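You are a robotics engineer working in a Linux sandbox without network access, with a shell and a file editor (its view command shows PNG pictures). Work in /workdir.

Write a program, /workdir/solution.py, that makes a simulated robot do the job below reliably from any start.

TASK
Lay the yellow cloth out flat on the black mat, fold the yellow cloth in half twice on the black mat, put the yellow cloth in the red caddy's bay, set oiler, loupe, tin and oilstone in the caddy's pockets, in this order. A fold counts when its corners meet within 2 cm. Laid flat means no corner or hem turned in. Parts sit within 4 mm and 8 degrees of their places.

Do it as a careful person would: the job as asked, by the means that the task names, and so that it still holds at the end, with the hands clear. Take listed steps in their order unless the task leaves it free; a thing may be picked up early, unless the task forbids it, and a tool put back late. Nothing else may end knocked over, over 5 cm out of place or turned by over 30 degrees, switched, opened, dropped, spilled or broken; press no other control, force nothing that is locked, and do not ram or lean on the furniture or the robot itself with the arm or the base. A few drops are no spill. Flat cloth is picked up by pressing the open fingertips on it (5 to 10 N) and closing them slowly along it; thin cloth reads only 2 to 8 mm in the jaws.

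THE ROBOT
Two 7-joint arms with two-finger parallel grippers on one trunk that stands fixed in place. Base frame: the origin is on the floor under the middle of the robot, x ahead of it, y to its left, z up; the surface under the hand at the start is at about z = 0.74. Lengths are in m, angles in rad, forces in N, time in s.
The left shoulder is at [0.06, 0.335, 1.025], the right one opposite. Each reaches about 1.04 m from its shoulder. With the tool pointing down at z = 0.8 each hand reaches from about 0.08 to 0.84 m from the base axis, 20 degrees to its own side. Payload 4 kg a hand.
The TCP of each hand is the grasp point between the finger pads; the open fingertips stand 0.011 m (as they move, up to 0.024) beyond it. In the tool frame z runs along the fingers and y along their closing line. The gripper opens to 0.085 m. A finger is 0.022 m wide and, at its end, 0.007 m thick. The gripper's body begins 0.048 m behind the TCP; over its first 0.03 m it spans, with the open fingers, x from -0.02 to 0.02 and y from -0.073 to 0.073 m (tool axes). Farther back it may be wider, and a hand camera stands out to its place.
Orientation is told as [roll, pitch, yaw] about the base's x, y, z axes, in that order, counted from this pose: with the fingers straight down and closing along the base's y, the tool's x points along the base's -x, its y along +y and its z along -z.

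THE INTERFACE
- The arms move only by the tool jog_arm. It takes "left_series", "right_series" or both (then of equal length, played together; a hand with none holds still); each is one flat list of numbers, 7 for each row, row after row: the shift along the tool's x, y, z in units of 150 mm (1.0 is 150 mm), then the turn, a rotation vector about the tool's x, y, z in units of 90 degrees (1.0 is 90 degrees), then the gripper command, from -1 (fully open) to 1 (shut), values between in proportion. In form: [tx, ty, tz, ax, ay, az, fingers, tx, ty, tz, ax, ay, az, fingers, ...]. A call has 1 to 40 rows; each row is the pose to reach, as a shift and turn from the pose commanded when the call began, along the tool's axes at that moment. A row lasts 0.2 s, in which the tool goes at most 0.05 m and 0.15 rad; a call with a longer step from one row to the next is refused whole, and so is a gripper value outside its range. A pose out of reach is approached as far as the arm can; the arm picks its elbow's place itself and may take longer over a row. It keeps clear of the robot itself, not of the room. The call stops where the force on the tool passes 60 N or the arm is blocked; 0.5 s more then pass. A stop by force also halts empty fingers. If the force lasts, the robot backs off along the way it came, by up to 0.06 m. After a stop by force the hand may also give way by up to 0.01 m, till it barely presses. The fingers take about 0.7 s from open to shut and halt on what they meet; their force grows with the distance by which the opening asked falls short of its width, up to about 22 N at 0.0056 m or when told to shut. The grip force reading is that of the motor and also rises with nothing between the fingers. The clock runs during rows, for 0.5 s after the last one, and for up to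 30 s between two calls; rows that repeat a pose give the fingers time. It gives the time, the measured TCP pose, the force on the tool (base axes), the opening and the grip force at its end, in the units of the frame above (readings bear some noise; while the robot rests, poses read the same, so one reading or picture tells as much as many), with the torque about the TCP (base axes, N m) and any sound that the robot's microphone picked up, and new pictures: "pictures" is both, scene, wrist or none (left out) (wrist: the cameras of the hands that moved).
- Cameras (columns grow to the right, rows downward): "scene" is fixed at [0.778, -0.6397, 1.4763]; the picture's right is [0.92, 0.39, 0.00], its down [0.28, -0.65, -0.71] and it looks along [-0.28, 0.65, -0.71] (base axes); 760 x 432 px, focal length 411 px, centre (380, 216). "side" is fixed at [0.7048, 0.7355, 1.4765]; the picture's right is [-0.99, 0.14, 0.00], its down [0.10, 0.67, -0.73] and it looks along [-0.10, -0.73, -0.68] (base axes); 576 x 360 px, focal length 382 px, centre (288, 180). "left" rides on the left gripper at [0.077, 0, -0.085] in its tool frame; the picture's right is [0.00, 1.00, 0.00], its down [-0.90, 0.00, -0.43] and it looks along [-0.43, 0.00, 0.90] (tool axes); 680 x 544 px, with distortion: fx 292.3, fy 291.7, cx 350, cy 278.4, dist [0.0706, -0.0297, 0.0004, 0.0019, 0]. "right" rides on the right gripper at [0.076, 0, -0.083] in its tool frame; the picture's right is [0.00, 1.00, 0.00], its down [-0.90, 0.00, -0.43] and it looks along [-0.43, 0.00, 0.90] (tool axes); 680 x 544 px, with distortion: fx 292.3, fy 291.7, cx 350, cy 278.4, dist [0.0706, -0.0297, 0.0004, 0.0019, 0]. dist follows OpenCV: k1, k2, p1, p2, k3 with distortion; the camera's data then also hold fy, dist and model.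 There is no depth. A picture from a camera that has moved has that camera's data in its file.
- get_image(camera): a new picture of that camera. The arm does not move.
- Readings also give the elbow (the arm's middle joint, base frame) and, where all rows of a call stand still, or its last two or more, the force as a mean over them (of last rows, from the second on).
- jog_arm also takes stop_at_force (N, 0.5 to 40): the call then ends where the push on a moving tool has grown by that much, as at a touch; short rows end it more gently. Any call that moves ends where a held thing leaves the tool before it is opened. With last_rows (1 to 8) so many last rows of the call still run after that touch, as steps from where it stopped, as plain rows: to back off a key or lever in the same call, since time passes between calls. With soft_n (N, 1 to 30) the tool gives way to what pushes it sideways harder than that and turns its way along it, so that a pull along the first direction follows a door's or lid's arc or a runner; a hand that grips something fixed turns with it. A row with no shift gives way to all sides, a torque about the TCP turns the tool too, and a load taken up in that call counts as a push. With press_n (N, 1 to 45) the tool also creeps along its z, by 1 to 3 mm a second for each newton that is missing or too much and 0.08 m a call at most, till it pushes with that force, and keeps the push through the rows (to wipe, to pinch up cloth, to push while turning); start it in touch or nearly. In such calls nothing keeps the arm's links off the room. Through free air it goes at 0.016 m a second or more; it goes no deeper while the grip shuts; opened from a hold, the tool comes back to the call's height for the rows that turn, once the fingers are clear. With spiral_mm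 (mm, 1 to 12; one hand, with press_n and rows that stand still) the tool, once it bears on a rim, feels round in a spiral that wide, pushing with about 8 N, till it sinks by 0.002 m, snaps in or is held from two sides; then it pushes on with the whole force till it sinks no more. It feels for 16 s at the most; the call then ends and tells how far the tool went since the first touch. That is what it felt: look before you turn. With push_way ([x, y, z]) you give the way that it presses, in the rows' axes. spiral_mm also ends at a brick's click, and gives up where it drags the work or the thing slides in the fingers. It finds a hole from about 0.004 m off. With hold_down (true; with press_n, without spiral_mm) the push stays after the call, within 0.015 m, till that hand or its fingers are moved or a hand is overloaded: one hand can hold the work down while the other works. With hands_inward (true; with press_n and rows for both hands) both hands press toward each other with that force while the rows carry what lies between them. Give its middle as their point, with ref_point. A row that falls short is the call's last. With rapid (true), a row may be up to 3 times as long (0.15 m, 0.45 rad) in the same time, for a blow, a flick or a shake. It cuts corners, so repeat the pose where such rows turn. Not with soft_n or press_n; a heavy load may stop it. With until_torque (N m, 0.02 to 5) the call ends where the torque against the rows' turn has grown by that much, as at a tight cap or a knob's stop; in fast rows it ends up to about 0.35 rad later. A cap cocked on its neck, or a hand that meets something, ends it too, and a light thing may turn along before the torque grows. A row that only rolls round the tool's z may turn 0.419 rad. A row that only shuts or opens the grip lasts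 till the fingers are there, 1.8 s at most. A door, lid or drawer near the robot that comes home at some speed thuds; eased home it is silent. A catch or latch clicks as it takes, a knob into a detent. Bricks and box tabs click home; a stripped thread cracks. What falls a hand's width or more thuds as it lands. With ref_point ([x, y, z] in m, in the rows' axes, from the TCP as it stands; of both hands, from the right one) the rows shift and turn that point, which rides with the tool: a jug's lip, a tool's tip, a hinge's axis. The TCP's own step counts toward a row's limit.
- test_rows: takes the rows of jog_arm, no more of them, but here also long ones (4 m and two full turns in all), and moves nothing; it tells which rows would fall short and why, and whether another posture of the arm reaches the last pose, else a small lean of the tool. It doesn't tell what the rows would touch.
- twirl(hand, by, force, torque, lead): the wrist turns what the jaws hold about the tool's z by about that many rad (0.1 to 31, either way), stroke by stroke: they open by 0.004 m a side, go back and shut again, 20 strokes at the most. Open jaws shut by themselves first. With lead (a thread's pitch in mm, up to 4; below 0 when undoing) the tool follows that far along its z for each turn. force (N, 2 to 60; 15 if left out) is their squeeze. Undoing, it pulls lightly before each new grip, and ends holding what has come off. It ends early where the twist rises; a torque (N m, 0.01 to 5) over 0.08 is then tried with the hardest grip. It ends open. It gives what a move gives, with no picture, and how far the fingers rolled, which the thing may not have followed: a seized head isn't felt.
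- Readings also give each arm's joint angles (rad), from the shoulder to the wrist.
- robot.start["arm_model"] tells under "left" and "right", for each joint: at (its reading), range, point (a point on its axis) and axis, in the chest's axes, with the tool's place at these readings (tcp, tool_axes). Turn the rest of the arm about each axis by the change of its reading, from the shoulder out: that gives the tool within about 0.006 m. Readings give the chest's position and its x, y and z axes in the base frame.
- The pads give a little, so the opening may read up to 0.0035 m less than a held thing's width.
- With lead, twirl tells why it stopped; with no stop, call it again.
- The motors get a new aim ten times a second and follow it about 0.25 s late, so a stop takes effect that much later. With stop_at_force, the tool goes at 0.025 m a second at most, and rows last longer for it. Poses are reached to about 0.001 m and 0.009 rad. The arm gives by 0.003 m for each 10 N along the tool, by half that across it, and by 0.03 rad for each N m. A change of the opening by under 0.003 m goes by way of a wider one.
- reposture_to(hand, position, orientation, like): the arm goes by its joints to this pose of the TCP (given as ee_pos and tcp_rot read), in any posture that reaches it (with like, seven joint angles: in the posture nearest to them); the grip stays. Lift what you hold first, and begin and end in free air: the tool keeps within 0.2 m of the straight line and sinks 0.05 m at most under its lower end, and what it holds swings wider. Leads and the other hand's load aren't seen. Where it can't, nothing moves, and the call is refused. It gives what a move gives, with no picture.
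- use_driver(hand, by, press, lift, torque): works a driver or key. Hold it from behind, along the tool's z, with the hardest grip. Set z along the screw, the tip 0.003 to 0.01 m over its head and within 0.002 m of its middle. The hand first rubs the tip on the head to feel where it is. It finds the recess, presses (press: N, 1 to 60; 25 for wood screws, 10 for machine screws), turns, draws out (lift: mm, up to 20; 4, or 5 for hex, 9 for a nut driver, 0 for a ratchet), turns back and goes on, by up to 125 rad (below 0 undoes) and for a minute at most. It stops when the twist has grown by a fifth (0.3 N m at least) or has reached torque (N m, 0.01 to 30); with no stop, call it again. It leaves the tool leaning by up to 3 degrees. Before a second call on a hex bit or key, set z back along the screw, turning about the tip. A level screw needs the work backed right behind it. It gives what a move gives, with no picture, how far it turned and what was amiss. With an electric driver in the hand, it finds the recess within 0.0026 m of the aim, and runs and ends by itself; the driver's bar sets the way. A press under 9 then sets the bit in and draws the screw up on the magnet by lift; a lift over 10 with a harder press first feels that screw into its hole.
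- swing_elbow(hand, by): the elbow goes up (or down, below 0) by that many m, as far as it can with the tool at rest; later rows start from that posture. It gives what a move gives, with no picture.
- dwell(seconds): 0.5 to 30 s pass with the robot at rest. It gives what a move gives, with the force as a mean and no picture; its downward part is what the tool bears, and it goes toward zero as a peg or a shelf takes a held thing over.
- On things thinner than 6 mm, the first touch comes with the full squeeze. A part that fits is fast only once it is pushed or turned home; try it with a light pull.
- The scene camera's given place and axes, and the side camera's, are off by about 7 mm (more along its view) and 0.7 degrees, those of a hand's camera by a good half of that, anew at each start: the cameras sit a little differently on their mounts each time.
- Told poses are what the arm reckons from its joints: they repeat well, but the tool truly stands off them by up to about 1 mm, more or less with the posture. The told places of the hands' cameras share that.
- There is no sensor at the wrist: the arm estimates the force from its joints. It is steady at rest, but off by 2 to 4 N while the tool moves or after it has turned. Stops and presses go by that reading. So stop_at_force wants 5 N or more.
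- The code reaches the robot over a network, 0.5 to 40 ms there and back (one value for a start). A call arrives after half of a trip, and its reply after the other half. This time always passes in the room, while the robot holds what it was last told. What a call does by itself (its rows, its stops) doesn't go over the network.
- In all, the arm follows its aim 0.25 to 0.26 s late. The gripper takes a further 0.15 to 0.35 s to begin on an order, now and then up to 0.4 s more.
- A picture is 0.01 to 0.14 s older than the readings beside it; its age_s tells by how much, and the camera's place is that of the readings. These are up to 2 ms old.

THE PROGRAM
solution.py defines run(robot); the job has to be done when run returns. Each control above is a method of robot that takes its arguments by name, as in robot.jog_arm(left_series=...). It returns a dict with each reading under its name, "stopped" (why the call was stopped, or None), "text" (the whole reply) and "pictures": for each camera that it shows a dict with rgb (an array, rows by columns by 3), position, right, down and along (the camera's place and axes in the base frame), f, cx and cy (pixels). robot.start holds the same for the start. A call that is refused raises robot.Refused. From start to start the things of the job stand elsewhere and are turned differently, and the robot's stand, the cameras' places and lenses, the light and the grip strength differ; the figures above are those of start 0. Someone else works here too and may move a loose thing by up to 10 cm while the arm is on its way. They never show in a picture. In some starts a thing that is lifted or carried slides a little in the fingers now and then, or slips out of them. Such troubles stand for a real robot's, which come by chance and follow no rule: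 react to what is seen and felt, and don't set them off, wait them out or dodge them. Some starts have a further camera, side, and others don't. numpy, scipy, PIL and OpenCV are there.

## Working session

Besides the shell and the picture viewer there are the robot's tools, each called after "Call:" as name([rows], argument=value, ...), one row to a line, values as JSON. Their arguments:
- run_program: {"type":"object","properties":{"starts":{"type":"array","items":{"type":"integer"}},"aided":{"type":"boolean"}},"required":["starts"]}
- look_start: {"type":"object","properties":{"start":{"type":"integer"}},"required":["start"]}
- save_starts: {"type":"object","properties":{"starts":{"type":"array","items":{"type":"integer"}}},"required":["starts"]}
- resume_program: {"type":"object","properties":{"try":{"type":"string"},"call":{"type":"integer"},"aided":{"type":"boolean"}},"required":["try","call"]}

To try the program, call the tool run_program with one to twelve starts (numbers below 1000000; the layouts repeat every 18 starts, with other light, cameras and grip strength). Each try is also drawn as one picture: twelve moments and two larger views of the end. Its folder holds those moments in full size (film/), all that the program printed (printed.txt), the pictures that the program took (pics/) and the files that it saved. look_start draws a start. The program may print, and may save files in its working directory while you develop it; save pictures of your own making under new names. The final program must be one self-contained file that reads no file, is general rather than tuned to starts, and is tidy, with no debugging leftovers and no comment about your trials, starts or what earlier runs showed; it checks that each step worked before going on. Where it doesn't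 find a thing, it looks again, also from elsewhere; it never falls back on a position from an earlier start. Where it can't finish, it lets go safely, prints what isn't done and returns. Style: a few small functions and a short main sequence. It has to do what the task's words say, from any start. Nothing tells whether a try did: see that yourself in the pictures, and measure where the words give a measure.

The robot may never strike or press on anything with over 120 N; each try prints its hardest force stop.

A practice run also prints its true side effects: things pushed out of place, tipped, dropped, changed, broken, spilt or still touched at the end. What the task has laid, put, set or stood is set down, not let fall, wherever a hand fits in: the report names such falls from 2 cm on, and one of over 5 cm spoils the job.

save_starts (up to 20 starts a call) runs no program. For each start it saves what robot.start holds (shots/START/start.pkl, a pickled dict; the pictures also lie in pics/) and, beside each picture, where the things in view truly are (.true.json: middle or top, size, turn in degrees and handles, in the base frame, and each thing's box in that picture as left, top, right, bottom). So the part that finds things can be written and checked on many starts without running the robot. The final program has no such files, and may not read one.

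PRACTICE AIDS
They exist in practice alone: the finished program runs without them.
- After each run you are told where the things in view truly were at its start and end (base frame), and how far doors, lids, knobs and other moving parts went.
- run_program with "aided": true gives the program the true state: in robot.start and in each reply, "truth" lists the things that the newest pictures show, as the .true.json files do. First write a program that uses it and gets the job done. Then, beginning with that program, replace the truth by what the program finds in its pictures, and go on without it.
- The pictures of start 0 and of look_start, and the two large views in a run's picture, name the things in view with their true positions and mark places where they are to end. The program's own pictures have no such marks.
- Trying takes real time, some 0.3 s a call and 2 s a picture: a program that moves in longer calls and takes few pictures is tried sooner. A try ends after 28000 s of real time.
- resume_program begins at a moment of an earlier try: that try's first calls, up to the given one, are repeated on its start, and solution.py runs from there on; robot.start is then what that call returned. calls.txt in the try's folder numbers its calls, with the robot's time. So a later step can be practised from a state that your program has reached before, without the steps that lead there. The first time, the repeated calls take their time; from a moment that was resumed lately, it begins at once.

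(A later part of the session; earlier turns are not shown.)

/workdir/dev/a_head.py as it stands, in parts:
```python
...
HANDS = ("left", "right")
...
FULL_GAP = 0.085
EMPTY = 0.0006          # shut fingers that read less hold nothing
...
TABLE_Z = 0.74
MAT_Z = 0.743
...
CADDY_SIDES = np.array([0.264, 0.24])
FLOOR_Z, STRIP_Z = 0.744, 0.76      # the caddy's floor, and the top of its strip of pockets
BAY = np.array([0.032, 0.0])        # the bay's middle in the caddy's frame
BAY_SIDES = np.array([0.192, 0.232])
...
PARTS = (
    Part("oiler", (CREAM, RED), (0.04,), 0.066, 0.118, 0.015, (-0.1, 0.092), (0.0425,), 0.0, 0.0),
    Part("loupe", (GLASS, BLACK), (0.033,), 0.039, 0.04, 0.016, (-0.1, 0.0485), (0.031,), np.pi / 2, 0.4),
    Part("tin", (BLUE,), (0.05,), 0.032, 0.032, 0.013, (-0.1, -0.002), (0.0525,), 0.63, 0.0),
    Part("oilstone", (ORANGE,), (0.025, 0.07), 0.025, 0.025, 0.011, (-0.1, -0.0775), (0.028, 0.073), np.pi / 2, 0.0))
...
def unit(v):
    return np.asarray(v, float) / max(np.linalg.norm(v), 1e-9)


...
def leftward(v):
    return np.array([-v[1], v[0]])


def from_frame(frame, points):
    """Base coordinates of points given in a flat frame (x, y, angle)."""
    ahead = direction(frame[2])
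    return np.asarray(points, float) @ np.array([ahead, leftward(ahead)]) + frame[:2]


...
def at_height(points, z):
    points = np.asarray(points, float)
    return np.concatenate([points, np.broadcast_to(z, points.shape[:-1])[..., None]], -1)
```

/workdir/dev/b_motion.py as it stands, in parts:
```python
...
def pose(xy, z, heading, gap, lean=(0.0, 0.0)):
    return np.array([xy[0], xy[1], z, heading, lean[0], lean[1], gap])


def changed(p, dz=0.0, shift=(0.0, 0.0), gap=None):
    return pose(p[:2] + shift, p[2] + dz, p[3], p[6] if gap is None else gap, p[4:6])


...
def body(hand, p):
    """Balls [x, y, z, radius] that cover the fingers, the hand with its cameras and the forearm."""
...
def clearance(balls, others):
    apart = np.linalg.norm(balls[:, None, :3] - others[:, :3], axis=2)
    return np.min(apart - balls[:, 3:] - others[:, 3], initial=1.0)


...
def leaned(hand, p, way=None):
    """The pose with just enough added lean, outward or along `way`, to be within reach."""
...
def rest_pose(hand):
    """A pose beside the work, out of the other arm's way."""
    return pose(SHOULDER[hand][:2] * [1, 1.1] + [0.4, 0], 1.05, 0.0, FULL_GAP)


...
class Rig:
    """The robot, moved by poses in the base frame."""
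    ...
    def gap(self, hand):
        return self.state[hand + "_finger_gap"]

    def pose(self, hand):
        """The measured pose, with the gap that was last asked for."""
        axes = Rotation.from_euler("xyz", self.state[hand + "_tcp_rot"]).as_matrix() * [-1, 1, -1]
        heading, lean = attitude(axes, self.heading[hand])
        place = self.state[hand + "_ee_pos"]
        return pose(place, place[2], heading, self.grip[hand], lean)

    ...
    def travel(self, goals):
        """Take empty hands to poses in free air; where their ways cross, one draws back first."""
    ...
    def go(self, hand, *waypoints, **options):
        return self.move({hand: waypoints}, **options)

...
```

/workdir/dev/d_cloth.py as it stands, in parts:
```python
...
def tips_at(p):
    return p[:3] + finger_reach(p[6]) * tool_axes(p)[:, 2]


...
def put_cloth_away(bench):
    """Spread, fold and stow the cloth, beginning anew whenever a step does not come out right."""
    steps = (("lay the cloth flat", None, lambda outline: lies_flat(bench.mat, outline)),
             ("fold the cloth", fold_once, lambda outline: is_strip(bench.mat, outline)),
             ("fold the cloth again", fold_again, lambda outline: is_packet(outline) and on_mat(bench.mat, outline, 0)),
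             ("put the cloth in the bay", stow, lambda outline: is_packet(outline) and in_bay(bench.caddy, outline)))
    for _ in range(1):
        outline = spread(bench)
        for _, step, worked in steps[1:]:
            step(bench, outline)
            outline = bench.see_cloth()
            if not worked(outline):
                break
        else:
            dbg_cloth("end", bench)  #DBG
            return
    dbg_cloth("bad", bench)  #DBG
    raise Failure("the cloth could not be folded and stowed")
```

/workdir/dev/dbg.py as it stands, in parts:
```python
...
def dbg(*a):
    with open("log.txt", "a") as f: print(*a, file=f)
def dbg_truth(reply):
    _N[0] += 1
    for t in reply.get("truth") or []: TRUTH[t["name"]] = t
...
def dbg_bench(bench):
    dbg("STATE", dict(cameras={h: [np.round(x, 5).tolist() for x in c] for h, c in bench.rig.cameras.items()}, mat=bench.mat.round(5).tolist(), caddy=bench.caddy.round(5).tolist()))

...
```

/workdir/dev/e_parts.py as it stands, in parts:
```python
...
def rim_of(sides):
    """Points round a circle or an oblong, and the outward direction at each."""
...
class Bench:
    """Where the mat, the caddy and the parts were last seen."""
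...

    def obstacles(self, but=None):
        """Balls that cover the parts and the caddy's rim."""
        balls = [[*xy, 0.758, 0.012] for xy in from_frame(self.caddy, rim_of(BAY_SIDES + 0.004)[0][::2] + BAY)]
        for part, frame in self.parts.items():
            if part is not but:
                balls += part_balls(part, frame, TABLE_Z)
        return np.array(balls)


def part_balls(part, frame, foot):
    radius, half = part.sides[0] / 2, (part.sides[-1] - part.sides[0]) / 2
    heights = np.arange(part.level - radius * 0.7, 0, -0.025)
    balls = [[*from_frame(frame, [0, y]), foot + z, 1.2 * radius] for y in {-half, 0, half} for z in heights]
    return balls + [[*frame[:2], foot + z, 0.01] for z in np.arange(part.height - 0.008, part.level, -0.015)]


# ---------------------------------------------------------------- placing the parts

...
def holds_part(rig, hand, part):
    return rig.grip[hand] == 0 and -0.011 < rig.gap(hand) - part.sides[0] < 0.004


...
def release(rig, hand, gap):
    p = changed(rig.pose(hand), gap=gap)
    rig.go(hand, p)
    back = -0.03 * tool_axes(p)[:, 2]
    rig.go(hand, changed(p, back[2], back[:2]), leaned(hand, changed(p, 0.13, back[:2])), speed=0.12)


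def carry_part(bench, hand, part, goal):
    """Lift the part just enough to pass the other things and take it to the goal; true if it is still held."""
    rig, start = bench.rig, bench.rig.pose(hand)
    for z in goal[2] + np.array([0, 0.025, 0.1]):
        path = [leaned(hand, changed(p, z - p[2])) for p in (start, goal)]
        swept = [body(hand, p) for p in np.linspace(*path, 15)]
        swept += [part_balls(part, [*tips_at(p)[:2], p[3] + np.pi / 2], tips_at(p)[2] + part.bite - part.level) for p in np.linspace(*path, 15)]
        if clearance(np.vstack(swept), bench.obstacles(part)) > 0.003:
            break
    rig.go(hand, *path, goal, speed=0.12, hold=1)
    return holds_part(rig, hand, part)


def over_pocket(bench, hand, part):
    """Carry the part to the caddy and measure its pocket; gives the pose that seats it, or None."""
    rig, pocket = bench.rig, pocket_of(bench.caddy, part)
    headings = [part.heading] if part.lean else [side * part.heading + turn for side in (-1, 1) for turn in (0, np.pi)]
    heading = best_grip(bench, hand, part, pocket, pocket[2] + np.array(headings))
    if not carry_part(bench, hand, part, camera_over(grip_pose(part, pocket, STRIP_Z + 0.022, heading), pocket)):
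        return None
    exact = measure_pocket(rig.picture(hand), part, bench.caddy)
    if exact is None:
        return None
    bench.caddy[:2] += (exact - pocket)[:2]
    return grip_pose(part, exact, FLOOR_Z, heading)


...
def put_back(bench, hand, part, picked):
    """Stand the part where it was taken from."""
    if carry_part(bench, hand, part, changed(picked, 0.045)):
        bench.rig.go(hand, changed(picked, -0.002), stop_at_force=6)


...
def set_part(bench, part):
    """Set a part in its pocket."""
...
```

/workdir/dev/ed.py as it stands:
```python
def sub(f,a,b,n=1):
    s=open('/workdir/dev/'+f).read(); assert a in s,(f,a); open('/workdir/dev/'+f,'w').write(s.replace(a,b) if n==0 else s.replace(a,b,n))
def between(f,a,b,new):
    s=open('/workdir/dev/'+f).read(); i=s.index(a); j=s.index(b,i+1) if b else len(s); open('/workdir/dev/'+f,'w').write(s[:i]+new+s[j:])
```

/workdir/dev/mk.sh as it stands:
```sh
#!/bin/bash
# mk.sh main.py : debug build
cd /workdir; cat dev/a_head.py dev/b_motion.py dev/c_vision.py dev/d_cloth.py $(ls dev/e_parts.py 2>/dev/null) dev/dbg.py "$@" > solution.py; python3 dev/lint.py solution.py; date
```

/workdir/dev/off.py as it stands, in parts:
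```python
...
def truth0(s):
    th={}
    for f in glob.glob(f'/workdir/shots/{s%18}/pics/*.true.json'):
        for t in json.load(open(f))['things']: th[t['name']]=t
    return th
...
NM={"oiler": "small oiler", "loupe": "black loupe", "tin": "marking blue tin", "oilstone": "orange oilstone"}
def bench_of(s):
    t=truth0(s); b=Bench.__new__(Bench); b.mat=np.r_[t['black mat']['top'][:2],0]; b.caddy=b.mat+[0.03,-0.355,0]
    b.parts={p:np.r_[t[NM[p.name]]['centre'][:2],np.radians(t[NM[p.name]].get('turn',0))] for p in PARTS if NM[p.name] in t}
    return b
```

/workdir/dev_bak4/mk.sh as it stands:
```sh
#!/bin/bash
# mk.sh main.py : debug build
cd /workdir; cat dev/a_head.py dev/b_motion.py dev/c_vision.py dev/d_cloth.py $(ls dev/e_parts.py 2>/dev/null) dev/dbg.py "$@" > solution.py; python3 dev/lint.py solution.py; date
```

```bash
cd /workdir && cat > /tmp/t.py <<'EOF'
exec(open('/workdir/dev/off.py').read())
for s in range(18):
    t=truth0(s); b=bench_of(s)
    f=lambda v:'(%d,%d)'%tuple(np.round((np.array(v[:2])-b.caddy[:2])*100))
    print(s,' '.join(p.name[:4]+f(v) for p,v in b.parts.items()),'|',' '.join(n+f(v.get('centre') or v.get('top'))+str(v.get('foot_top_z',[0,0])[1]) for n,v in t.items() if n not in NM.values() and not n.startswith(('yellow cl','black mat','red caddy'))))
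EOF
python3 /tmp/t.py; grep -l "left the tool" runs/04[0-8]*/log.txt; grep -h -B2 -A1 "left the tool" runs/04[5-8]*/log.txt | cut -c1-420 | head -20
```

```text
0 oile(-21,-13) loup(-25,1) tin(-34,-12) oils(-32,9) | blue lead(-14,-26)0 blue plug(-2,-31)0.758 yellow lead(-14,-42)0 yellow plug(-2,-37)0.758
1 oile(-18,-17) loup(-29,18) tin(-23,5) oils(-22,-8) | blue plug(-2,-31)0.758 blue lead(-14,-26)0 yellow plug(-2,-37)0.758 yellow lead(-14,-42)0
2 oile(-22,-9) loup(-31,15) tin(-19,6) oils(-28,-2) | blue lead(-14,-26)0 blue plug(-2,-31)0.758
3 oile(-28,-14) loup(-22,6) tin(-30,0) oils(-29,15) | 
4 oile(-36,-14) loup(-25,13) tin(-20,5) oils(-37,16) | blue lead(-14,-26)0 blue plug(-2,-22)0.759
5 oile(-19,7) loup(-27,14) tin(-32,-12) oils(-5,-17) | blue lead(-14,-26)0 blue plug(-2,-31)0.758
6 oile(-27,3) loup(-30,21) tin(-18,-10) oils(-18,9) | blue lead(-14,-26)0 blue plug(-2,-22)0.759 yellow lead(-14,-42)0 yellow plug(-2,-37)0.758
7 oile(-29,-3) loup(-22,8) tin(-31,24) oils(-18,-10) | blue lead(-14,-26)0 blue plug(-2,-31)0.758 yellow plug(-2,-46)0.758 yellow lead(-14,-42)0
8 oile(-19,-7) loup(-20,1) tin(-36,14) oils(-35,3) | blue lead(-14,-26)0
9 oile(-35,-2) loup(-27,32) tin(-21,10) oils(-22,0) | blue lead(-14,-26)0 blue plug(-2,-31)0.758 yellow plug(-2,-46)0.758 yellow lead(-14,-42)0
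10 oile(-23,-11) loup(-19,10) tin(-30,17) oils(-22,2) | blue lead(-14,-26)0 blue plug(-2,-31)0.758 yellow plug(-2,-37)0.758 yellow lead(-14,-42)0
11 oile(-23,-11) loup(-21,9) tin(-12,-17) oils(-19,-3) | blue lead(-14,-26)0 blue plug(-2,-22)0.759
12 oile(-31,-12) loup(-31,12) tin(-20,10) oils(-28,1) | 
13 oile(-22,2) loup(-19,-12) tin(-35,19) oils(-28,-10) | blue lead(-14,-26)0 blue plug(-2,-31)0.758 yellow plug(-2,-37)0.758 yellow lead(-14,-42)0
14 oile(-18,-5) loup(-31,-2) tin(-31,-10) oils(-23,3) | 
15 oile(-19,-11) loup(-43,4) tin(-21,3) oils(-28,14) | blue lead(-14,-26)0 blue plug(-2,-31)0.758
16 oile(-27,0) loup(-24,-16) tin(-30,11) oils(-20,8) | 
17 oile(-30,-15) loup(-43,2) tin(-23,-5) oils(-27,6) | blue lead(-14,-26)0 blue plug(-2,-31)0.758 yellow lead(-14,-42)0 yellow plug(-2,-37)0.758
runs/040_start1/log.txt
runs/041_start1/log.txt
runs/042_start1/log.txt
runs/044_start1/log.txt
runs/045_start1/log.txt
runs/046_start1/log.txt
runs/047_start1/log.txt
runs/048_start28/log.txt
runs/048_start31/log.txt
  #172 t=411.2 real=9  | l [0.496, 0.127, 0.819, -0.801, 0.485, -0.498] gap=0.0608 F=[-1.1, -1.9, -2.2] | r [0.498, 0.008, 0.819, 0.773, 0.503, 0.494] gap=0.0597 F=[1.3, 1.8, 0.3]
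  #173 t=413.7 real=12 {'stop_at_force': 10} | l [0.496, 0.127, 0.771, -0.795, 0.495, -0.499] gap=0.0608 F=[2.3, -0.2, 1.5] | r [0.498, 0.005, 0.771, 0.771, 0.504, 0.493] gap=0.0597 F=[-1.0, -0.6, -0.1]
  #174 t=417.2 real=21 {'press_n': 9, 'push_way': [-0.6472720821389142, 0.003049675316252049, 0.7622529443459173]} | l [0.495, 0.129, 0.767, -0.789, 0.497, -0.5] gap=0.0394 F=[0.6, -0.3, 0.7] | r [0.496, 0.006, 0.768, 0.781, 0.504, 0.499] gap=0.0378 F=[-1.2, 1.3, 0.0] stopped in row 9 (right hand): the held thing left the tool; the commanded pose is now the measured one
  #175 t=427.7 real=61 {'press_n': 9, 'push_way': [-0.6495557555564226, -0.0, 0.7603139617444394]} | l [0.495, 0.128, 0.768, -0.796, 0.5, -0.507] gap=0.0035 F=[1.4, -1.0, 0.6] | r [0.494, 0.008, 0.768, 0.786, 0.512, 0.512] gap=0.0035 F=[-0.9, -0.4, 1.0] stopped in row 14 (left hand): the held thing left the tool; the commanded pose is now the measured one
  #176 t=430.4 real=75 {'press_n': 9, 'push_way': [-0.6578801625240532, 0.0011356045009230343, 0.7531217711364763]} | l [0.495, 0.128, 0.768, -0.798, 0.5, -0.507] gap=0.0023 F=[-0.4, -1.0, 8.6] | r [0.495, 0.009, 0.768, 0.789, 0.515, 0.518] gap=0.002 F=[-2.7, -0.9, 9.3]
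--
  #172 t=411.3 real=7  | l [0.498, 0.128, 0.819, -0.801, 0.492, -0.501] gap=0.0605 F=[-1.2, -1.8, -2.1] | r [0.496, 0.009, 0.82, 0.771, 0.5, 0.492] gap=0.0605 F=[0.9, 1.6, 0.4]
  #173 t=413.7 real=9 {'stop_at_force': 10} | l [0.498, 0.127, 0.771, -0.797, 0.48, -0.5] gap=0.0605 F=[2.2, 0.0, 1.4] | r [0.496, 0.008, 0.771, 0.776, 0.505, 0.488] gap=0.0605 F=[-0.3, -0.1, 0.1]
  #174 t=416.8 real=18 {'press_n': 9, 'push_way': [-0.6423035705820317, -0.005365108562556636, 0.7664315617376969]} | l [0.496, 0.129, 0.768, -0.8, 0.489, -0.503] gap=0.0355 F=[0.9, -0.5, 1.1] | r [0.493, 0.009, 0.768, 0.776, 0.508, 0.498] gap=0.0359 F=[-1.2, 1.2, 0.1] stopped in row 10 (right hand): the held thing left the tool; the commanded pose is now the measured one
  #175 t=423.1 real=41 {'press_n': 9, 'push_way': [-0.6495557555564226, -9.714572897378353e-17, 0.7603139617444395]} | l [0.496, 0.128, 0.768, -0.805, 0.487, -0.509] gap=0.0035 F=[1.4, -0.6, 0.8] | r [0.493, 0.011, 0.768, 0.781, 0.512, 0.505] gap=0.0047 F=[-0.9, 0.4, 1.0] stopped in row 13 (left hand): the held thing left the tool; the commanded pose is now the measured one
  #176 t=426.1 real=54 {'press_n': 9, 'push_way': [-0.6533491900952612, -0.001514112375779964, 0.7570551784814499]} | l [0.496, 0.128, 0.768, -0.809, 0.494, -0.517] gap=0.0027 F=[-1.5, 0.6, 10.1] | r [0.492, 0.013, 0.768, 0.79, 0.512, 0.514] gap=0.002 F=[-3.5, 1.4, 8.7]
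--
  #172 t=415.2 real=119  | l [0.498, 0.123, 0.82, -0.773, 0.497, -0.491] gap=0.0601 F=[0.1, -2.7, -0.9] | r [0.503, -0.002, 0.82, 0.8, 0.488, 0.496] gap=0.0601 F=[1.2, 1.8, -1.0]
  #173 t=417.7 real=122 {'stop_at_force': 10} | l [0.497, 0.123, 0.771, -0.768, 0.504, -0.483] gap=0.0601 F=[0.7, 1.7, 1.6] | r [0.504, -0.001, 0.771, 0.799, 0.492, 0.505] gap=0.0601 F=[0.1, 1.7, 0.3]
  #174 t=420.1 real=131 {'press_n': 9, 'push_way': [-0.6453654021255564, 0.0011514575380657975, 0.7638731386067041]} | l [0.496, 0.123, 0.766, -0.774, 0.506, -0.498] gap=0.048 F=[-0.2, 1.9, 3.2] | r [0.503, -0.001, 0.767, 0.804, 0.491, 0.509] gap=0.0472 F=[0.2, 0.7, 0.9] stopped in row 6 (right hand): the held thing left the tool; the commanded pose is now the measured one
  #175 t=421.6 real=139 {'press_n': 9, 'push_way': [-0.6506956829149889, -0.000758362442207273, 0.7593382336760098]} | l [0.496, 0.123, 0.767, -0.775, 0.506, -0.495] gap=0.0425 F=[-0.9, 1.8, 1.0] | r [0.503, -0.0, 0.767, 0.808, 0.496, 0.518] gap=0.0425 F=[-0.6, 0.0, 0.6] stopped in row 4 (right hand): the held thing left the tool; the commanded pose is now the measured one
  #176 t=423.9 real=151 {'press_n': 9, 'push_way': [-0.6537276367571394, 2.775585664320318e-17, 0.7567299233808094]} | l [0.495, 0.122, 0.768, -0.781, 0.508, -0.506] gap=0.0316 F=[0.7, 1.3, 1.1] | r [0.502, 0.001, 0.768, 0.815, 0.493, 0.523] gap=0.0296 F=[-1.0, 0.2, 2.2] stopped in row 6 (left hand): the held thing left the tool; the commanded pose is now the measured one
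  #177 t=426.8 real=167 {'press_n': 9, 'push_way': [-0.6578799293193711, -0.00075378058520616, 0.7531224537972351]} | l [0.494, 0.122, 0.768, -0.784, 0.511, -0.513] gap=0.0168 F=[0.3, 1.4, 0.9] | r [0.5, 0.001, 0.768, 0.823, 0.495, 0.534] gap=0.016 F=[-0.7, 0.9, 0.8] stopped in row 7 (left hand): the held thing left the tool; the commanded pose is now the measured one
PINCH FAILED
--
```

```bash
cd /workdir && ls runs/048_start28/pics | grep png | tr '\n' ' '; grep -n -B1 -A2 "left the tool" runs/048_start28/log.txt runs/048_start31/log.txt | cut -c1-330; python3 - <<'EOF'
import cv2,glob,numpy as np
ims=[]
for r in ('048_start28','048_start31'):
    fs=sorted(glob.glob(f'/workdir/runs/{r}/pics/*_right.png'))
    for f in (fs[-1],fs[-2]):
        ims.append(cv2.resize(cv2.imread(f)[0:400,100:600],None,fx=0.7,fy=0.7))
cv2.imwrite('/tmp/m.png',np.hstack(ims))
EOF
```

```text
000_left.png 000_right.png 000_scene.png 000_side.png 005_left.png 008_left.png 010_left.png 013_left.png 016_right.png 018_right.png 021_right.png 023_right.png 024_scene.png 026_right.png 029_right.png 031_right.png 035_right.png 041_right.png 049_right.png 051_right.png 055_right.png 061_right.png 069_right.png 071_right.png 074_right.png 084_right.png 087_right.png 089_right.png 091_right.png 094_right.png 096_left.png 098_right.png 101_right.png 103_right.png 107_right.png 113_right.png 120_right.png runs/048_start28/log.txt-59-  #63 t=103.0 real=187  | r [0.448, -0.136, 0.78, 0.475, -0.003, 0.002] gap=0.0493 F=[-0.3, -1.0, 0.7]
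runs/048_start28/log.txt:60:  #64 t=106.3 real=195  | r [0.57, -0.329, 0.847, 0.611, -0.003, 0.0] gap=0.0 F=[0.4, -3.7, 0.4] MISS 0.040 q=[-0.522, 0.915, -0.976, 1.539, 0.808, 1.134, -0.019] stopped in row 14 (right hand): the held thing left the tool; the commanded pose is now the measured one
runs/048_start28/log.txt-61-  #65 t=107.8 real=198  | r [0.569, -0.326, 0.847, 0.615, -0.001, 0.005] gap=0.0558 F=[1.4, -0.8, 0.3]
runs/048_start28/log.txt-62-  #66 t=109.7 real=200  | r [0.57, -0.329, 0.977, 0.61, 0.0, 0.0] gap=0.0558 F=[-0.6, -0.7, 0.3]
--
runs/048_start31/log.txt-27-  #31 t=53.1 real=91  | r [0.485, -0.193, 0.814, 0.325, 0.003, -0.001] gap=0.0392 F=[-0.1, 1.7, -0.9]
runs/048_start31/log.txt:28:  #32 t=55.2 real=95  | r [0.526, -0.117, 0.857, 0.002, -0.007, -0.0] gap=0.0 F=[1.3, -0.2, -2.7] stopped in row 8 (right hand): the held thing left the tool; the commanded pose is now the measured one
runs/048_start31/log.txt-29-  #33 t=56.5 real=96  | r [0.526, -0.117, 0.857, 0.002, -0.007, -0.0] gap=0.0452 F=[1.2, -0.9, -2.9]
runs/048_start31/log.txt-30-  #34 t=58.5 real=98  | r [0.526, -0.118, 0.987, 0.002, -0.005, 0.002] gap=0.0452 F=[-0.5, 0.5, -1.3]
```

View /tmp/m.png

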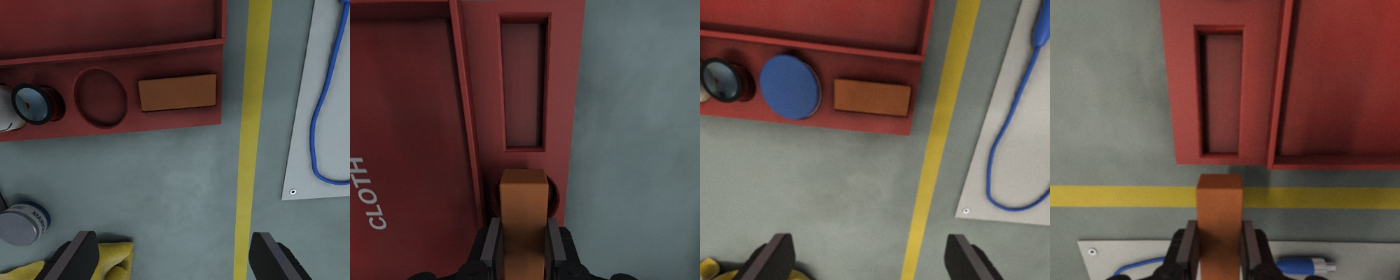

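```bash
cd /workdir && cat > /tmp/p.py <<'EOF'
exec(open('/workdir/dev/ed.py').read())
between('e_parts.py','    def obstacles(','# ---------------------------------------------------------------- placing','''    def obstacles(self, but=None):
        """Balls that cover the parts and the caddy's edges."""
        rims = (rim_of(BAY_SIDES + 0.004)[0] + BAY, 0.762), (rim_of(CADDY_SIDES - 0.014)[0], STRIP_Z - 0.008)
        balls = [at_height(at_height(from_frame(self.caddy, rim), z), 0.009) for rim, z in rims]
        return np.vstack(balls + [part_balls(part, frame, TABLE_Z) for part, frame in self.parts.items() if part is not but])


def part_balls(part, frame, foot):
    rim = from_frame(frame, rim_of(np.subtract(part.sides, 0.016))[0][::3])
    balls = [[*xy, foot + z] for xy in rim for z in np.linspace(0.008, part.level - 0.006, int(part.level / 0.016) + 1)]
    return at_height(balls + [[*frame[:2], foot + z] for z in np.arange(part.height - 0.008, part.level - 0.01, -0.014)], 0.01)


''')
between('e_parts.py','def carry_part(','def over_pocket','''def lift_needed(obstacles, hand, part, p):
    """How far this pose must be raised for the hand and the part that it holds to be clear."""
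    held = part_balls(part, [*tips_at(p)[:2], p[3] + np.pi / 2], tips_at(p)[2] + part.bite - part.level)
    balls = np.vstack([body(hand, changed(p, gap=part.sides[0])), held])
    return next((lift for lift in np.arange(0, 0.12, 0.005) if clearance(balls + [0, 0, lift, 0], obstacles) > 0.003), 0.12)


def carry_part(bench, hand, part, goal):
    """Take the part to the goal at the goal's height, round other things rather than over them; true if it is still held."""
    start, obstacles, shares, ways = bench.rig.pose(hand), bench.obstacles(part), np.linspace(0, 1, 15), []
    start[2] = goal[2]
    for bend in (0, 0.04, -0.04, 0.08, -0.08, 0.12, -0.12):
        way = start + np.outer(shares, goal - start)
        way[:, :2] += np.outer(bend * np.sin(np.pi * shares), leftward(unit((goal - start)[:2])))
        way[:, 2] += ndimage.maximum_filter1d([lift_needed(obstacles, hand, part, p) for p in way], 3)
        ways.append((way[:, 2].max() + way[:, 2].mean() + 0.1 * abs(bend), way))
    bench.rig.go(hand, *[leaned(hand, p) for p in min(ways, key=lambda way: way[0])[1]], speed=0.1, hold=1)
    return holds_part(bench.rig, hand, part)


''')
sub('e_parts.py','STRIP_Z + 0.022','STRIP_Z + 0.012')
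sub('e_parts.py','changed(picked, 0.045)','changed(picked, 0.032)')
sub('d_cloth.py','for _ in range(1):','for _ in range(8):')
open('/workdir/dev/f_main.py','w').write('''

# ---------------------------------------------------------------- the job

def stand_back(rig):
    """Set down whatever is still held and take the hands clear."""
    for hand in HANDS:
        if rig.grip[hand] == 0 and rig.gap(hand) > EMPTY:
            rig.go(hand, changed(rig.pose(hand), MAT_Z + 0.015 - tips_at(rig.pose(hand))[2]), stop_at_force=6)
        if rig.pose(hand)[2] < 0.88:
            release(rig, hand, min(rig.gap(hand) + 0.008, FULL_GAP))
    rig.travel({hand: rest_pose(hand) for hand in HANDS})


@guarded  #DBG
def run(robot):
    rig = Rig(robot)
    dbg_truth(robot.start); _N[0] = 0  #DBG
    undone = ["cloth"] + [part.name for part in PARTS]
    try:
        bench = Bench(rig)
        dbg_bench(bench)  #DBG
        put_cloth_away(bench)
        undone.remove("cloth")
        for part in PARTS:
            set_part(bench, part)
            undone.remove(part.name)
            dbg("DONE", part.name[:4])  #DBG
    except (Failure, robot.Refused) as error:
        dbg("Failure", error, __import__("traceback").format_exc())  #DBG
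        print(f"Stopped: {error}. Not put away: {', '.join(undone)}.")
    try:
        stand_back(rig)
    except (Failure, robot.Refused) as error:
        print(f"The hands could not be taken back: {error}.")
''')
EOF
python3 /tmp/p.py; echo "CAP=620" > /tmp/cap.py; dev/mk.sh /tmp/cap.py dev/f_main.py
```

```text
UNDEFINED CALL in resumed
UNDEFINED STATE in resumed
UNDEFINED STATE in resumed
UNDEFINED STATE in resumed
UNDEFINED STATE in resumed
UNDEFINED STATE in resumed
UNDEFINED STATE in resumed
unused: ['resumed', 'dbg_snap', 'CAP']
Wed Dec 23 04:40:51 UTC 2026
```

Call:
run_program(starts=[0,1,3,6,7,8,10,12], aided=true)

```text
start 0: the program ran to its end; ended at 622 s after 260 calls; force stops 0; side effects: none; picture: runs/064_start0/film.png
truly, at the start (base frame, m): yellow cloth middle [0.372, -0.053, 0.759], its own corners [[0.306, -0.125, 0.741], [0.327, -0.022, 0.741], [0.391, 0.084, 0.741], [0.299, -0.117, 0.743]], 28% lying open; black mat top [0.72, 0.195, 0.743], turned -90.0 degrees; red caddy's bay top [0.782, -0.16, 0.744], turned -90.0 degrees; black loupe middle [0.501, -0.154, 0.76], turned -86.0 degrees; small oiler middle [0.541, -0.287, 0.799], turned -167.0 degrees; marking blue tin middle [0.41, -0.278, 0.756], turned -1.0 degrees; orange oilstone middle [0.432, -0.073, 0.752], turned -144.0 degrees; blue lead middle [0.612, -0.425, 0.746]; blue plug middle [0.732, -0.383, 0.751], turned -90.0 degrees; red caddy middle [0.75, -0.16, 0.755], turned -90.0 degrees; blue plug middle [0.732, -0.467, 0.751], turned -90.0 degrees; yellow lead middle [0.612, -0.575, 0.746]; yellow plug middle [0.732, -0.533, 0.751], turned -90.0 degrees
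truly, at the end (base frame, m): yellow cloth middle [0.669, 0.168, 0.745], its own corners [[0.535, 0.316, 0.753], [0.808, 0.314, 0.75], [0.803, 0.016, 0.744], [0.53, 0.022, 0.744]], 100% lying open; black mat top [0.72, 0.195, 0.743], turned -90.0 degrees; red caddy's bay top [0.782, -0.16, 0.744], turned -90.0 degrees; black loupe middle [0.501, -0.154, 0.76], turned -86.0 degrees; small oiler middle [0.541, -0.287, 0.799], turned -167.0 degrees; marking blue tin middle [0.41, -0.278, 0.756], turned -1.0 degrees; orange oilstone middle [0.432, -0.073, 0.752], turned -144.0 degrees; red caddy middle [0.75, -0.16, 0.755], turned -90.0 degrees; blue lead middle [0.612, -0.425, 0.746]; blue plug middle [0.732, -0.383, 0.751], turned -90.0 degrees
truly, parts that move: door lever turns from 0 (shut) to 40 (open) degrees: -0 at the start, -0 to -0 on the way, -0 at the end

start 1: the program ran to its end; ended at 620 s after 268 calls; force stops 0; side effects: none; picture: runs/064_start1/film.png
truly, at the start (base frame, m): yellow cloth middle [0.387, -0.197, 0.756], its own corners [[0.313, -0.264, 0.741], [0.369, -0.156, 0.741], [0.421, -0.118, 0.762], [0.328, -0.276, 0.744]], 25% lying open; black mat top [0.67, 0.095, 0.743], turned -90.0 degrees; red caddy's bay top [0.732, -0.26, 0.744], turned -90.0 degrees; black loupe middle [0.413, -0.075, 0.76], turned -11.0 degrees; small oiler middle [0.525, -0.432, 0.799], turned 89.0 degrees; marking blue tin middle [0.468, -0.208, 0.756], turned -169.0 degrees; orange oilstone middle [0.483, -0.337, 0.752], turned 46.0 degrees; red caddy middle [0.7, -0.26, 0.755], turned -90.0 degrees; blue plug middle [0.682, -0.483, 0.751], turned -90.0 degrees; blue lead middle [0.562, -0.525, 0.746]; blue plug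 middle [0.682, -0.567, 0.751], turned -90.0 degrees; yellow plug middle [0.682, -0.633, 0.751], turned -90.0 degrees; yellow lead middle [0.562, -0.675, 0.746]
truly, at the end (base frame, m): yellow cloth middle [0.612, 0.058, 0.745], its own corners [[0.482, 0.209, 0.744], [0.757, 0.199, 0.745], [0.741, -0.098, 0.746], [0.512, -0.044, 0.745]], 99% lying open; black mat top [0.67, 0.095, 0.743], turned -90.0 degrees; red caddy's bay top [0.732, -0.26, 0.744], turned -90.0 degrees; black loupe middle [0.413, -0.075, 0.76], turned -11.0 degrees; small oiler middle [0.525, -0.432, 0.799], turned 89.0 degrees; marking blue tin middle [0.468, -0.208, 0.756], turned -169.0 degrees; orange oilstone middle [0.483, -0.337, 0.752], turned 46.0 degrees; red caddy middle [0.7, -0.26, 0.755], turned -90.0 degrees
truly, parts that move: door lever turns from 0 (shut) to 40 (open) degrees: -0 at the start, -0 to -0 on the way, -0 at the end

start 3: the program ran to its end; ended at 622 s after 248 calls; force stops 0; side effects: none; picture: runs/064_start3/film.png
truly, at the start (base frame, m): yellow cloth middle [0.337, -0.179, 0.756], its own corners [[0.263, -0.23, 0.741], [0.301, -0.14, 0.741], [0.37, -0.068, 0.761], [0.303, -0.265, 0.741]], 25% lying open; black mat top [0.72, 0.095, 0.743], turned -90.0 degrees; red caddy's bay top [0.782, -0.26, 0.744], turned -90.0 degrees; black loupe middle [0.528, -0.195, 0.76], turned -29.0 degrees; small oiler middle [0.474, -0.399, 0.799], turned 82.0 degrees; marking blue tin middle [0.449, -0.262, 0.756], turned -29.0 degrees; orange oilstone middle [0.459, -0.115, 0.752], turned -27.0 degrees; red caddy middle [0.75, -0.26, 0.755], turned -90.0 degrees
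truly, at the end (base frame, m): yellow cloth middle [0.675, 0.078, 0.746], its own corners [[0.533, -0.058, 0.744], [0.551, 0.198, 0.744], [0.706, 0.192, 0.745], [0.822, -0.042, 0.766]], 85% lying open; black mat top [0.72, 0.095, 0.743], turned -90.0 degrees; red caddy's bay top [0.782, -0.26, 0.744], turned -90.0 degrees; black loupe middle [0.528, -0.195, 0.76], turned -29.0 degrees; small oiler middle [0.474, -0.399, 0.799], turned 82.0 degrees; marking blue tin middle [0.449, -0.262, 0.756], turned -29.0 degrees; orange oilstone middle [0.459, -0.115, 0.752], turned -27.0 degrees; red caddy middle [0.75, -0.26, 0.755], turned -90.0 degrees; blue lead middle [0.612, -0.525, 0.746]; blue plug middle [0.732, -0.483, 0.751], turned -90.0 degrees
truly, parts that move: door lever turns from 0 (shut) to 40 (open) degrees: -0 at the start, -0 to -0 on the way, -0 at the end

start 6: the program ran to its end; ended at 624 s after 235 calls; force stops 0; side effects: none; picture: runs/064_start6/film.png
truly, at the start (base frame, m): yellow cloth middle [0.417, -0.085, 0.758], its own corners [[0.355, -0.151, 0.741], [0.395, -0.045, 0.741], [0.444, -0.044, 0.78], [0.365, -0.158, 0.743]], 23% lying open; black mat top [0.72, 0.245, 0.743], turned -90.0 degrees; red caddy's bay top [0.782, -0.11, 0.744], turned -90.0 degrees; black loupe middle [0.451, 0.103, 0.76], turned -88.0 degrees; small oiler middle [0.48, -0.075, 0.799], turned 11.0 degrees; marking blue tin middle [0.571, -0.212, 0.756], turned -98.0 degrees; orange oilstone middle [0.567, -0.019, 0.752], turned -36.0 degrees; blue lead middle [0.612, -0.375, 0.746]; red caddy middle [0.75, -0.11, 0.755], turned -90.0 degrees; blue plug middle [0.732, -0.333, 0.751], turned -90.0 degrees; yellow lead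 middle [0.612, -0.525, 0.746]; yellow plug middle [0.732, -0.483, 0.751], turned -90.0 degrees
truly, at the end (base frame, m): yellow cloth middle [0.669, 0.224, 0.745], its own corners [[0.8, 0.377, 0.749], [0.528, 0.361, 0.752], [0.539, 0.069, 0.747], [0.811, 0.084, 0.744]], 97% lying open; black mat top [0.72, 0.245, 0.743], turned -90.0 degrees; red caddy's bay top [0.782, -0.11, 0.744], turned -90.0 degrees; black loupe middle [0.451, 0.103, 0.76], turned -88.0 degrees; small oiler middle [0.48, -0.075, 0.799], turned 11.0 degrees; marking blue tin middle [0.571, -0.212, 0.756], turned -98.0 degrees; orange oilstone middle [0.567, -0.019, 0.752], turned -36.0 degrees; red caddy middle [0.75, -0.11, 0.755], turned -90.0 degrees; blue plug middle [0.732, -0.333, 0.751], turned -90.0 degrees
truly, parts that move: door lever turns from 0 (shut) to 40 (open) degrees: -0 at the start, -0 to -0 on the way, -0 at the end

start 7: the program ran to its end; ended at 621 s after 261 calls; force stops 0; side effects: wiper is still touched; picture: runs/064_start7/film.png
truly, at the start (base frame, m): yellow cloth middle [0.344, -0.173, 0.757], its own corners [[0.271, -0.233, 0.741], [0.3, -0.135, 0.741], [0.358, -0.042, 0.741], [0.314, -0.217, 0.742]], 26% lying open; black mat top [0.67, 0.145, 0.743], turned -90.0 degrees; red caddy's bay top [0.732, -0.21, 0.744], turned -90.0 degrees; black loupe middle [0.477, -0.125, 0.76], turned -107.0 degrees; small oiler middle [0.412, -0.244, 0.799], turned 134.0 degrees; marking blue tin middle [0.389, 0.031, 0.756], turned 131.0 degrees; orange oilstone middle [0.525, -0.311, 0.752], turned 108.0 degrees; blue lead middle [0.562, -0.475, 0.746]; red caddy middle [0.7, -0.21, 0.755], turned -90.0 degrees; blue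 plug middle [0.682, -0.433, 0.751], turned -90.0 degrees; blue plug middle [0.682, -0.517, 0.751], turned -90.0 degrees; yellow plug middle [0.682, -0.583, 0.751], turned -90.0 degrees; yellow lead middle [0.562, -0.625, 0.746]; yellow plug middle [0.682, -0.667, 0.751], turned -90.0 degrees
truly, at the end (base frame, m): yellow cloth middle [0.644, 0.111, 0.746], its own corners [[0.79, 0.046, 0.754], [0.789, 0.04, 0.744], [0.491, 0.054, 0.744], [0.502, 0.062, 0.757]], 51% lying open; black mat top [0.67, 0.145, 0.743], turned -90.0 degrees; red caddy's bay top [0.732, -0.21, 0.744], turned -90.0 degrees; black loupe middle [0.477, -0.125, 0.76], turned -107.0 degrees; small oiler middle [0.412, -0.244, 0.799], turned 134.0 degrees; marking blue tin middle [0.389, 0.031, 0.756], turned 131.0 degrees; orange oilstone middle [0.525, -0.311, 0.752], turned 108.0 degrees; red caddy middle [0.7, -0.21, 0.755], turned -90.0 degrees

start 8: the program ran to its end; ended at 620 s after 246 calls; force stops 0; side effects: none; picture: runs/064_start8/film.png
truly, at the start (base frame, m): yellow cloth middle [0.43, -0.202, 0.757], its own corners [[0.357, -0.255, 0.74], [0.36, -0.185, 0.741], [0.487, -0.177, 0.741], [0.448, -0.279, 0.756]], 28% lying open; black mat top [0.67, 0.045, 0.743], turned -90.0 degrees; red caddy's bay top [0.732, -0.31, 0.744], turned -90.0 degrees; black loupe middle [0.504, -0.301, 0.76], turned -127.0 degrees; small oiler middle [0.506, -0.379, 0.799], turned 106.0 degrees; marking blue tin middle [0.339, -0.17, 0.757], turned -19.0 degrees; orange oilstone middle [0.347, -0.284, 0.753], turned 60.0 degrees; red caddy middle [0.7, -0.31, 0.755], turned -90.0 degrees; blue lead middle [0.562, -0.575, 0.746]
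truly, at the end (base frame, m): yellow cloth middle [0.722, 0.006, 0.746], its own corners [[0.604, -0.153, 0.744], [0.851, -0.114, 0.744], [0.846, 0.159, 0.75], [0.579, 0.137, 0.744]], 94% lying open; black mat top [0.67, 0.045, 0.743], turned -90.0 degrees; red caddy's bay top [0.732, -0.31, 0.744], turned -90.0 degrees; black loupe middle [0.504, -0.301, 0.76], turned -127.0 degrees; small oiler middle [0.506, -0.379, 0.799], turned 106.0 degrees; marking blue tin middle [0.342, -0.167, 0.756], turned -9.0 degrees; orange oilstone middle [0.347, -0.284, 0.752], turned 60.0 degrees; red caddy middle [0.7, -0.31, 0.755], turned -90.0 degrees; blue plug middle [0.682, -0.533, 0.751], turned -90.0 degrees
truly, parts that move: door lever turns from 0 (shut) to 40 (open) degrees: -0 at the start, -0 to -0 on the way, -0 at the end

start 10: the program ran to its end; ended at 623 s after 243 calls; force stops 0; side effects: wiper is still touched; picture: runs/064_start10/film.png
truly, at the start (base frame, m): yellow cloth middle [0.409, -0.223, 0.755], its own corners [[0.346, -0.279, 0.741], [0.377, -0.17, 0.741], [0.416, -0.092, 0.757], [0.388, -0.239, 0.763]], 25% lying open; black mat top [0.72, 0.045, 0.743], turned -90.0 degrees; red caddy's bay top [0.782, -0.31, 0.744], turned -90.0 degrees; black loupe middle [0.56, -0.207, 0.76], turned -164.0 degrees; small oiler middle [0.518, -0.422, 0.799], turned -11.0 degrees; marking blue tin middle [0.447, -0.137, 0.756], turned 132.0 degrees; orange oilstone middle [0.529, -0.295, 0.752], turned 117.0 degrees; blue lead middle [0.612, -0.575, 0.746]; red caddy middle [0.75, -0.31, 0.755], turned -90.0 degrees; blue plug middle [0.732, -0.533, 0.751], turned -90.0 degrees; blue plug middle [0.732, -0.617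, 0.751], turned -90.0 degrees; yellow plug middle [0.732, -0.683, 0.751], turned -90.0 degrees; yellow lead middle [0.612, -0.725, 0.746]
truly, at the end (base frame, m): yellow cloth middle [0.758, -0.013, 0.748], its own corners [[0.705, -0.18, 0.741], [0.787, -0.109, 0.759], [0.853, 0.165, 0.753], [0.604, 0.083, 0.752]], 80% lying open; black mat top [0.72, 0.045, 0.743], turned -90.0 degrees; red caddy's bay top [0.782, -0.31, 0.744], turned -90.0 degrees; black loupe middle [0.56, -0.207, 0.76], turned -164.0 degrees; small oiler middle [0.518, -0.422, 0.799], turned -11.0 degrees; marking blue tin middle [0.447, -0.137, 0.756], turned 132.0 degrees; orange oilstone middle [0.529, -0.295, 0.752], turned 117.0 degrees; red caddy middle [0.75, -0.31, 0.755], turned -90.0 degrees; blue plug middle [0.732, -0.533, 0.751], turned -90.0 degrees; blue lead middle [0.612, -0.575, 0.746]
truly, parts that move: door lever turns from 0 (shut) to 40 (open) degrees: -0 at the start, -0 to -0 on the way, -0 at the end

start 12: the program ran to its end; ended at 623 s after 257 calls; force stops 0; side effects: none; picture: runs/064_start12/film.png
truly, at the start (base frame, m): yellow cloth middle [0.379, -0.676, 0.765], its own corners [[0.319, -0.703, 0.741], [0.355, -0.625, 0.741], [0.404, -0.618, 0.784], [0.318, -0.728, 0.743]], 22% lying open; black mat top [0.67, -0.355, 0.743], turned -90.0 degrees; red caddy's bay top [0.732, -0.71, 0.744], turned -90.0 degrees; black loupe middle [0.391, -0.594, 0.76], turned -40.0 degrees; small oiler middle [0.386, -0.829, 0.799], turned 84.0 degrees; marking blue tin middle [0.505, -0.611, 0.756], turned 117.0 degrees; orange oilstone middle [0.421, -0.702, 0.752], turned -179.0 degrees; red caddy middle [0.7, -0.71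, 0.755], turned -90.0 degrees
truly, at the end (base frame, m): yellow cloth middle [0.626, -0.331, 0.745], its own corners [[0.491, -0.188, 0.753], [0.76, -0.183, 0.746], [0.766, -0.477, 0.75], [0.494, -0.48, 0.744]], 99% lying open; black mat top [0.67, -0.355, 0.743], turned -90.0 degrees; red caddy's bay top [0.732, -0.71, 0.744], turned -90.0 degrees; black loupe middle [0.391, -0.594, 0.76], turned -40.0 degrees; small oiler middle [0.386, -0.829, 0.799], turned 84.0 degrees; marking blue tin middle [0.505, -0.611, 0.756], turned 117.0 degrees; orange oilstone middle [0.421, -0.702, 0.752], turned -179.0 degrees; red caddy middle [0.7, -0.71, 0.755], turned -90.0 degrees
truly, parts that move: door lever turns from 0 (shut) to 40 (open) degrees: -0 at the start, -0 to -0 on the way, -0 at the end
```

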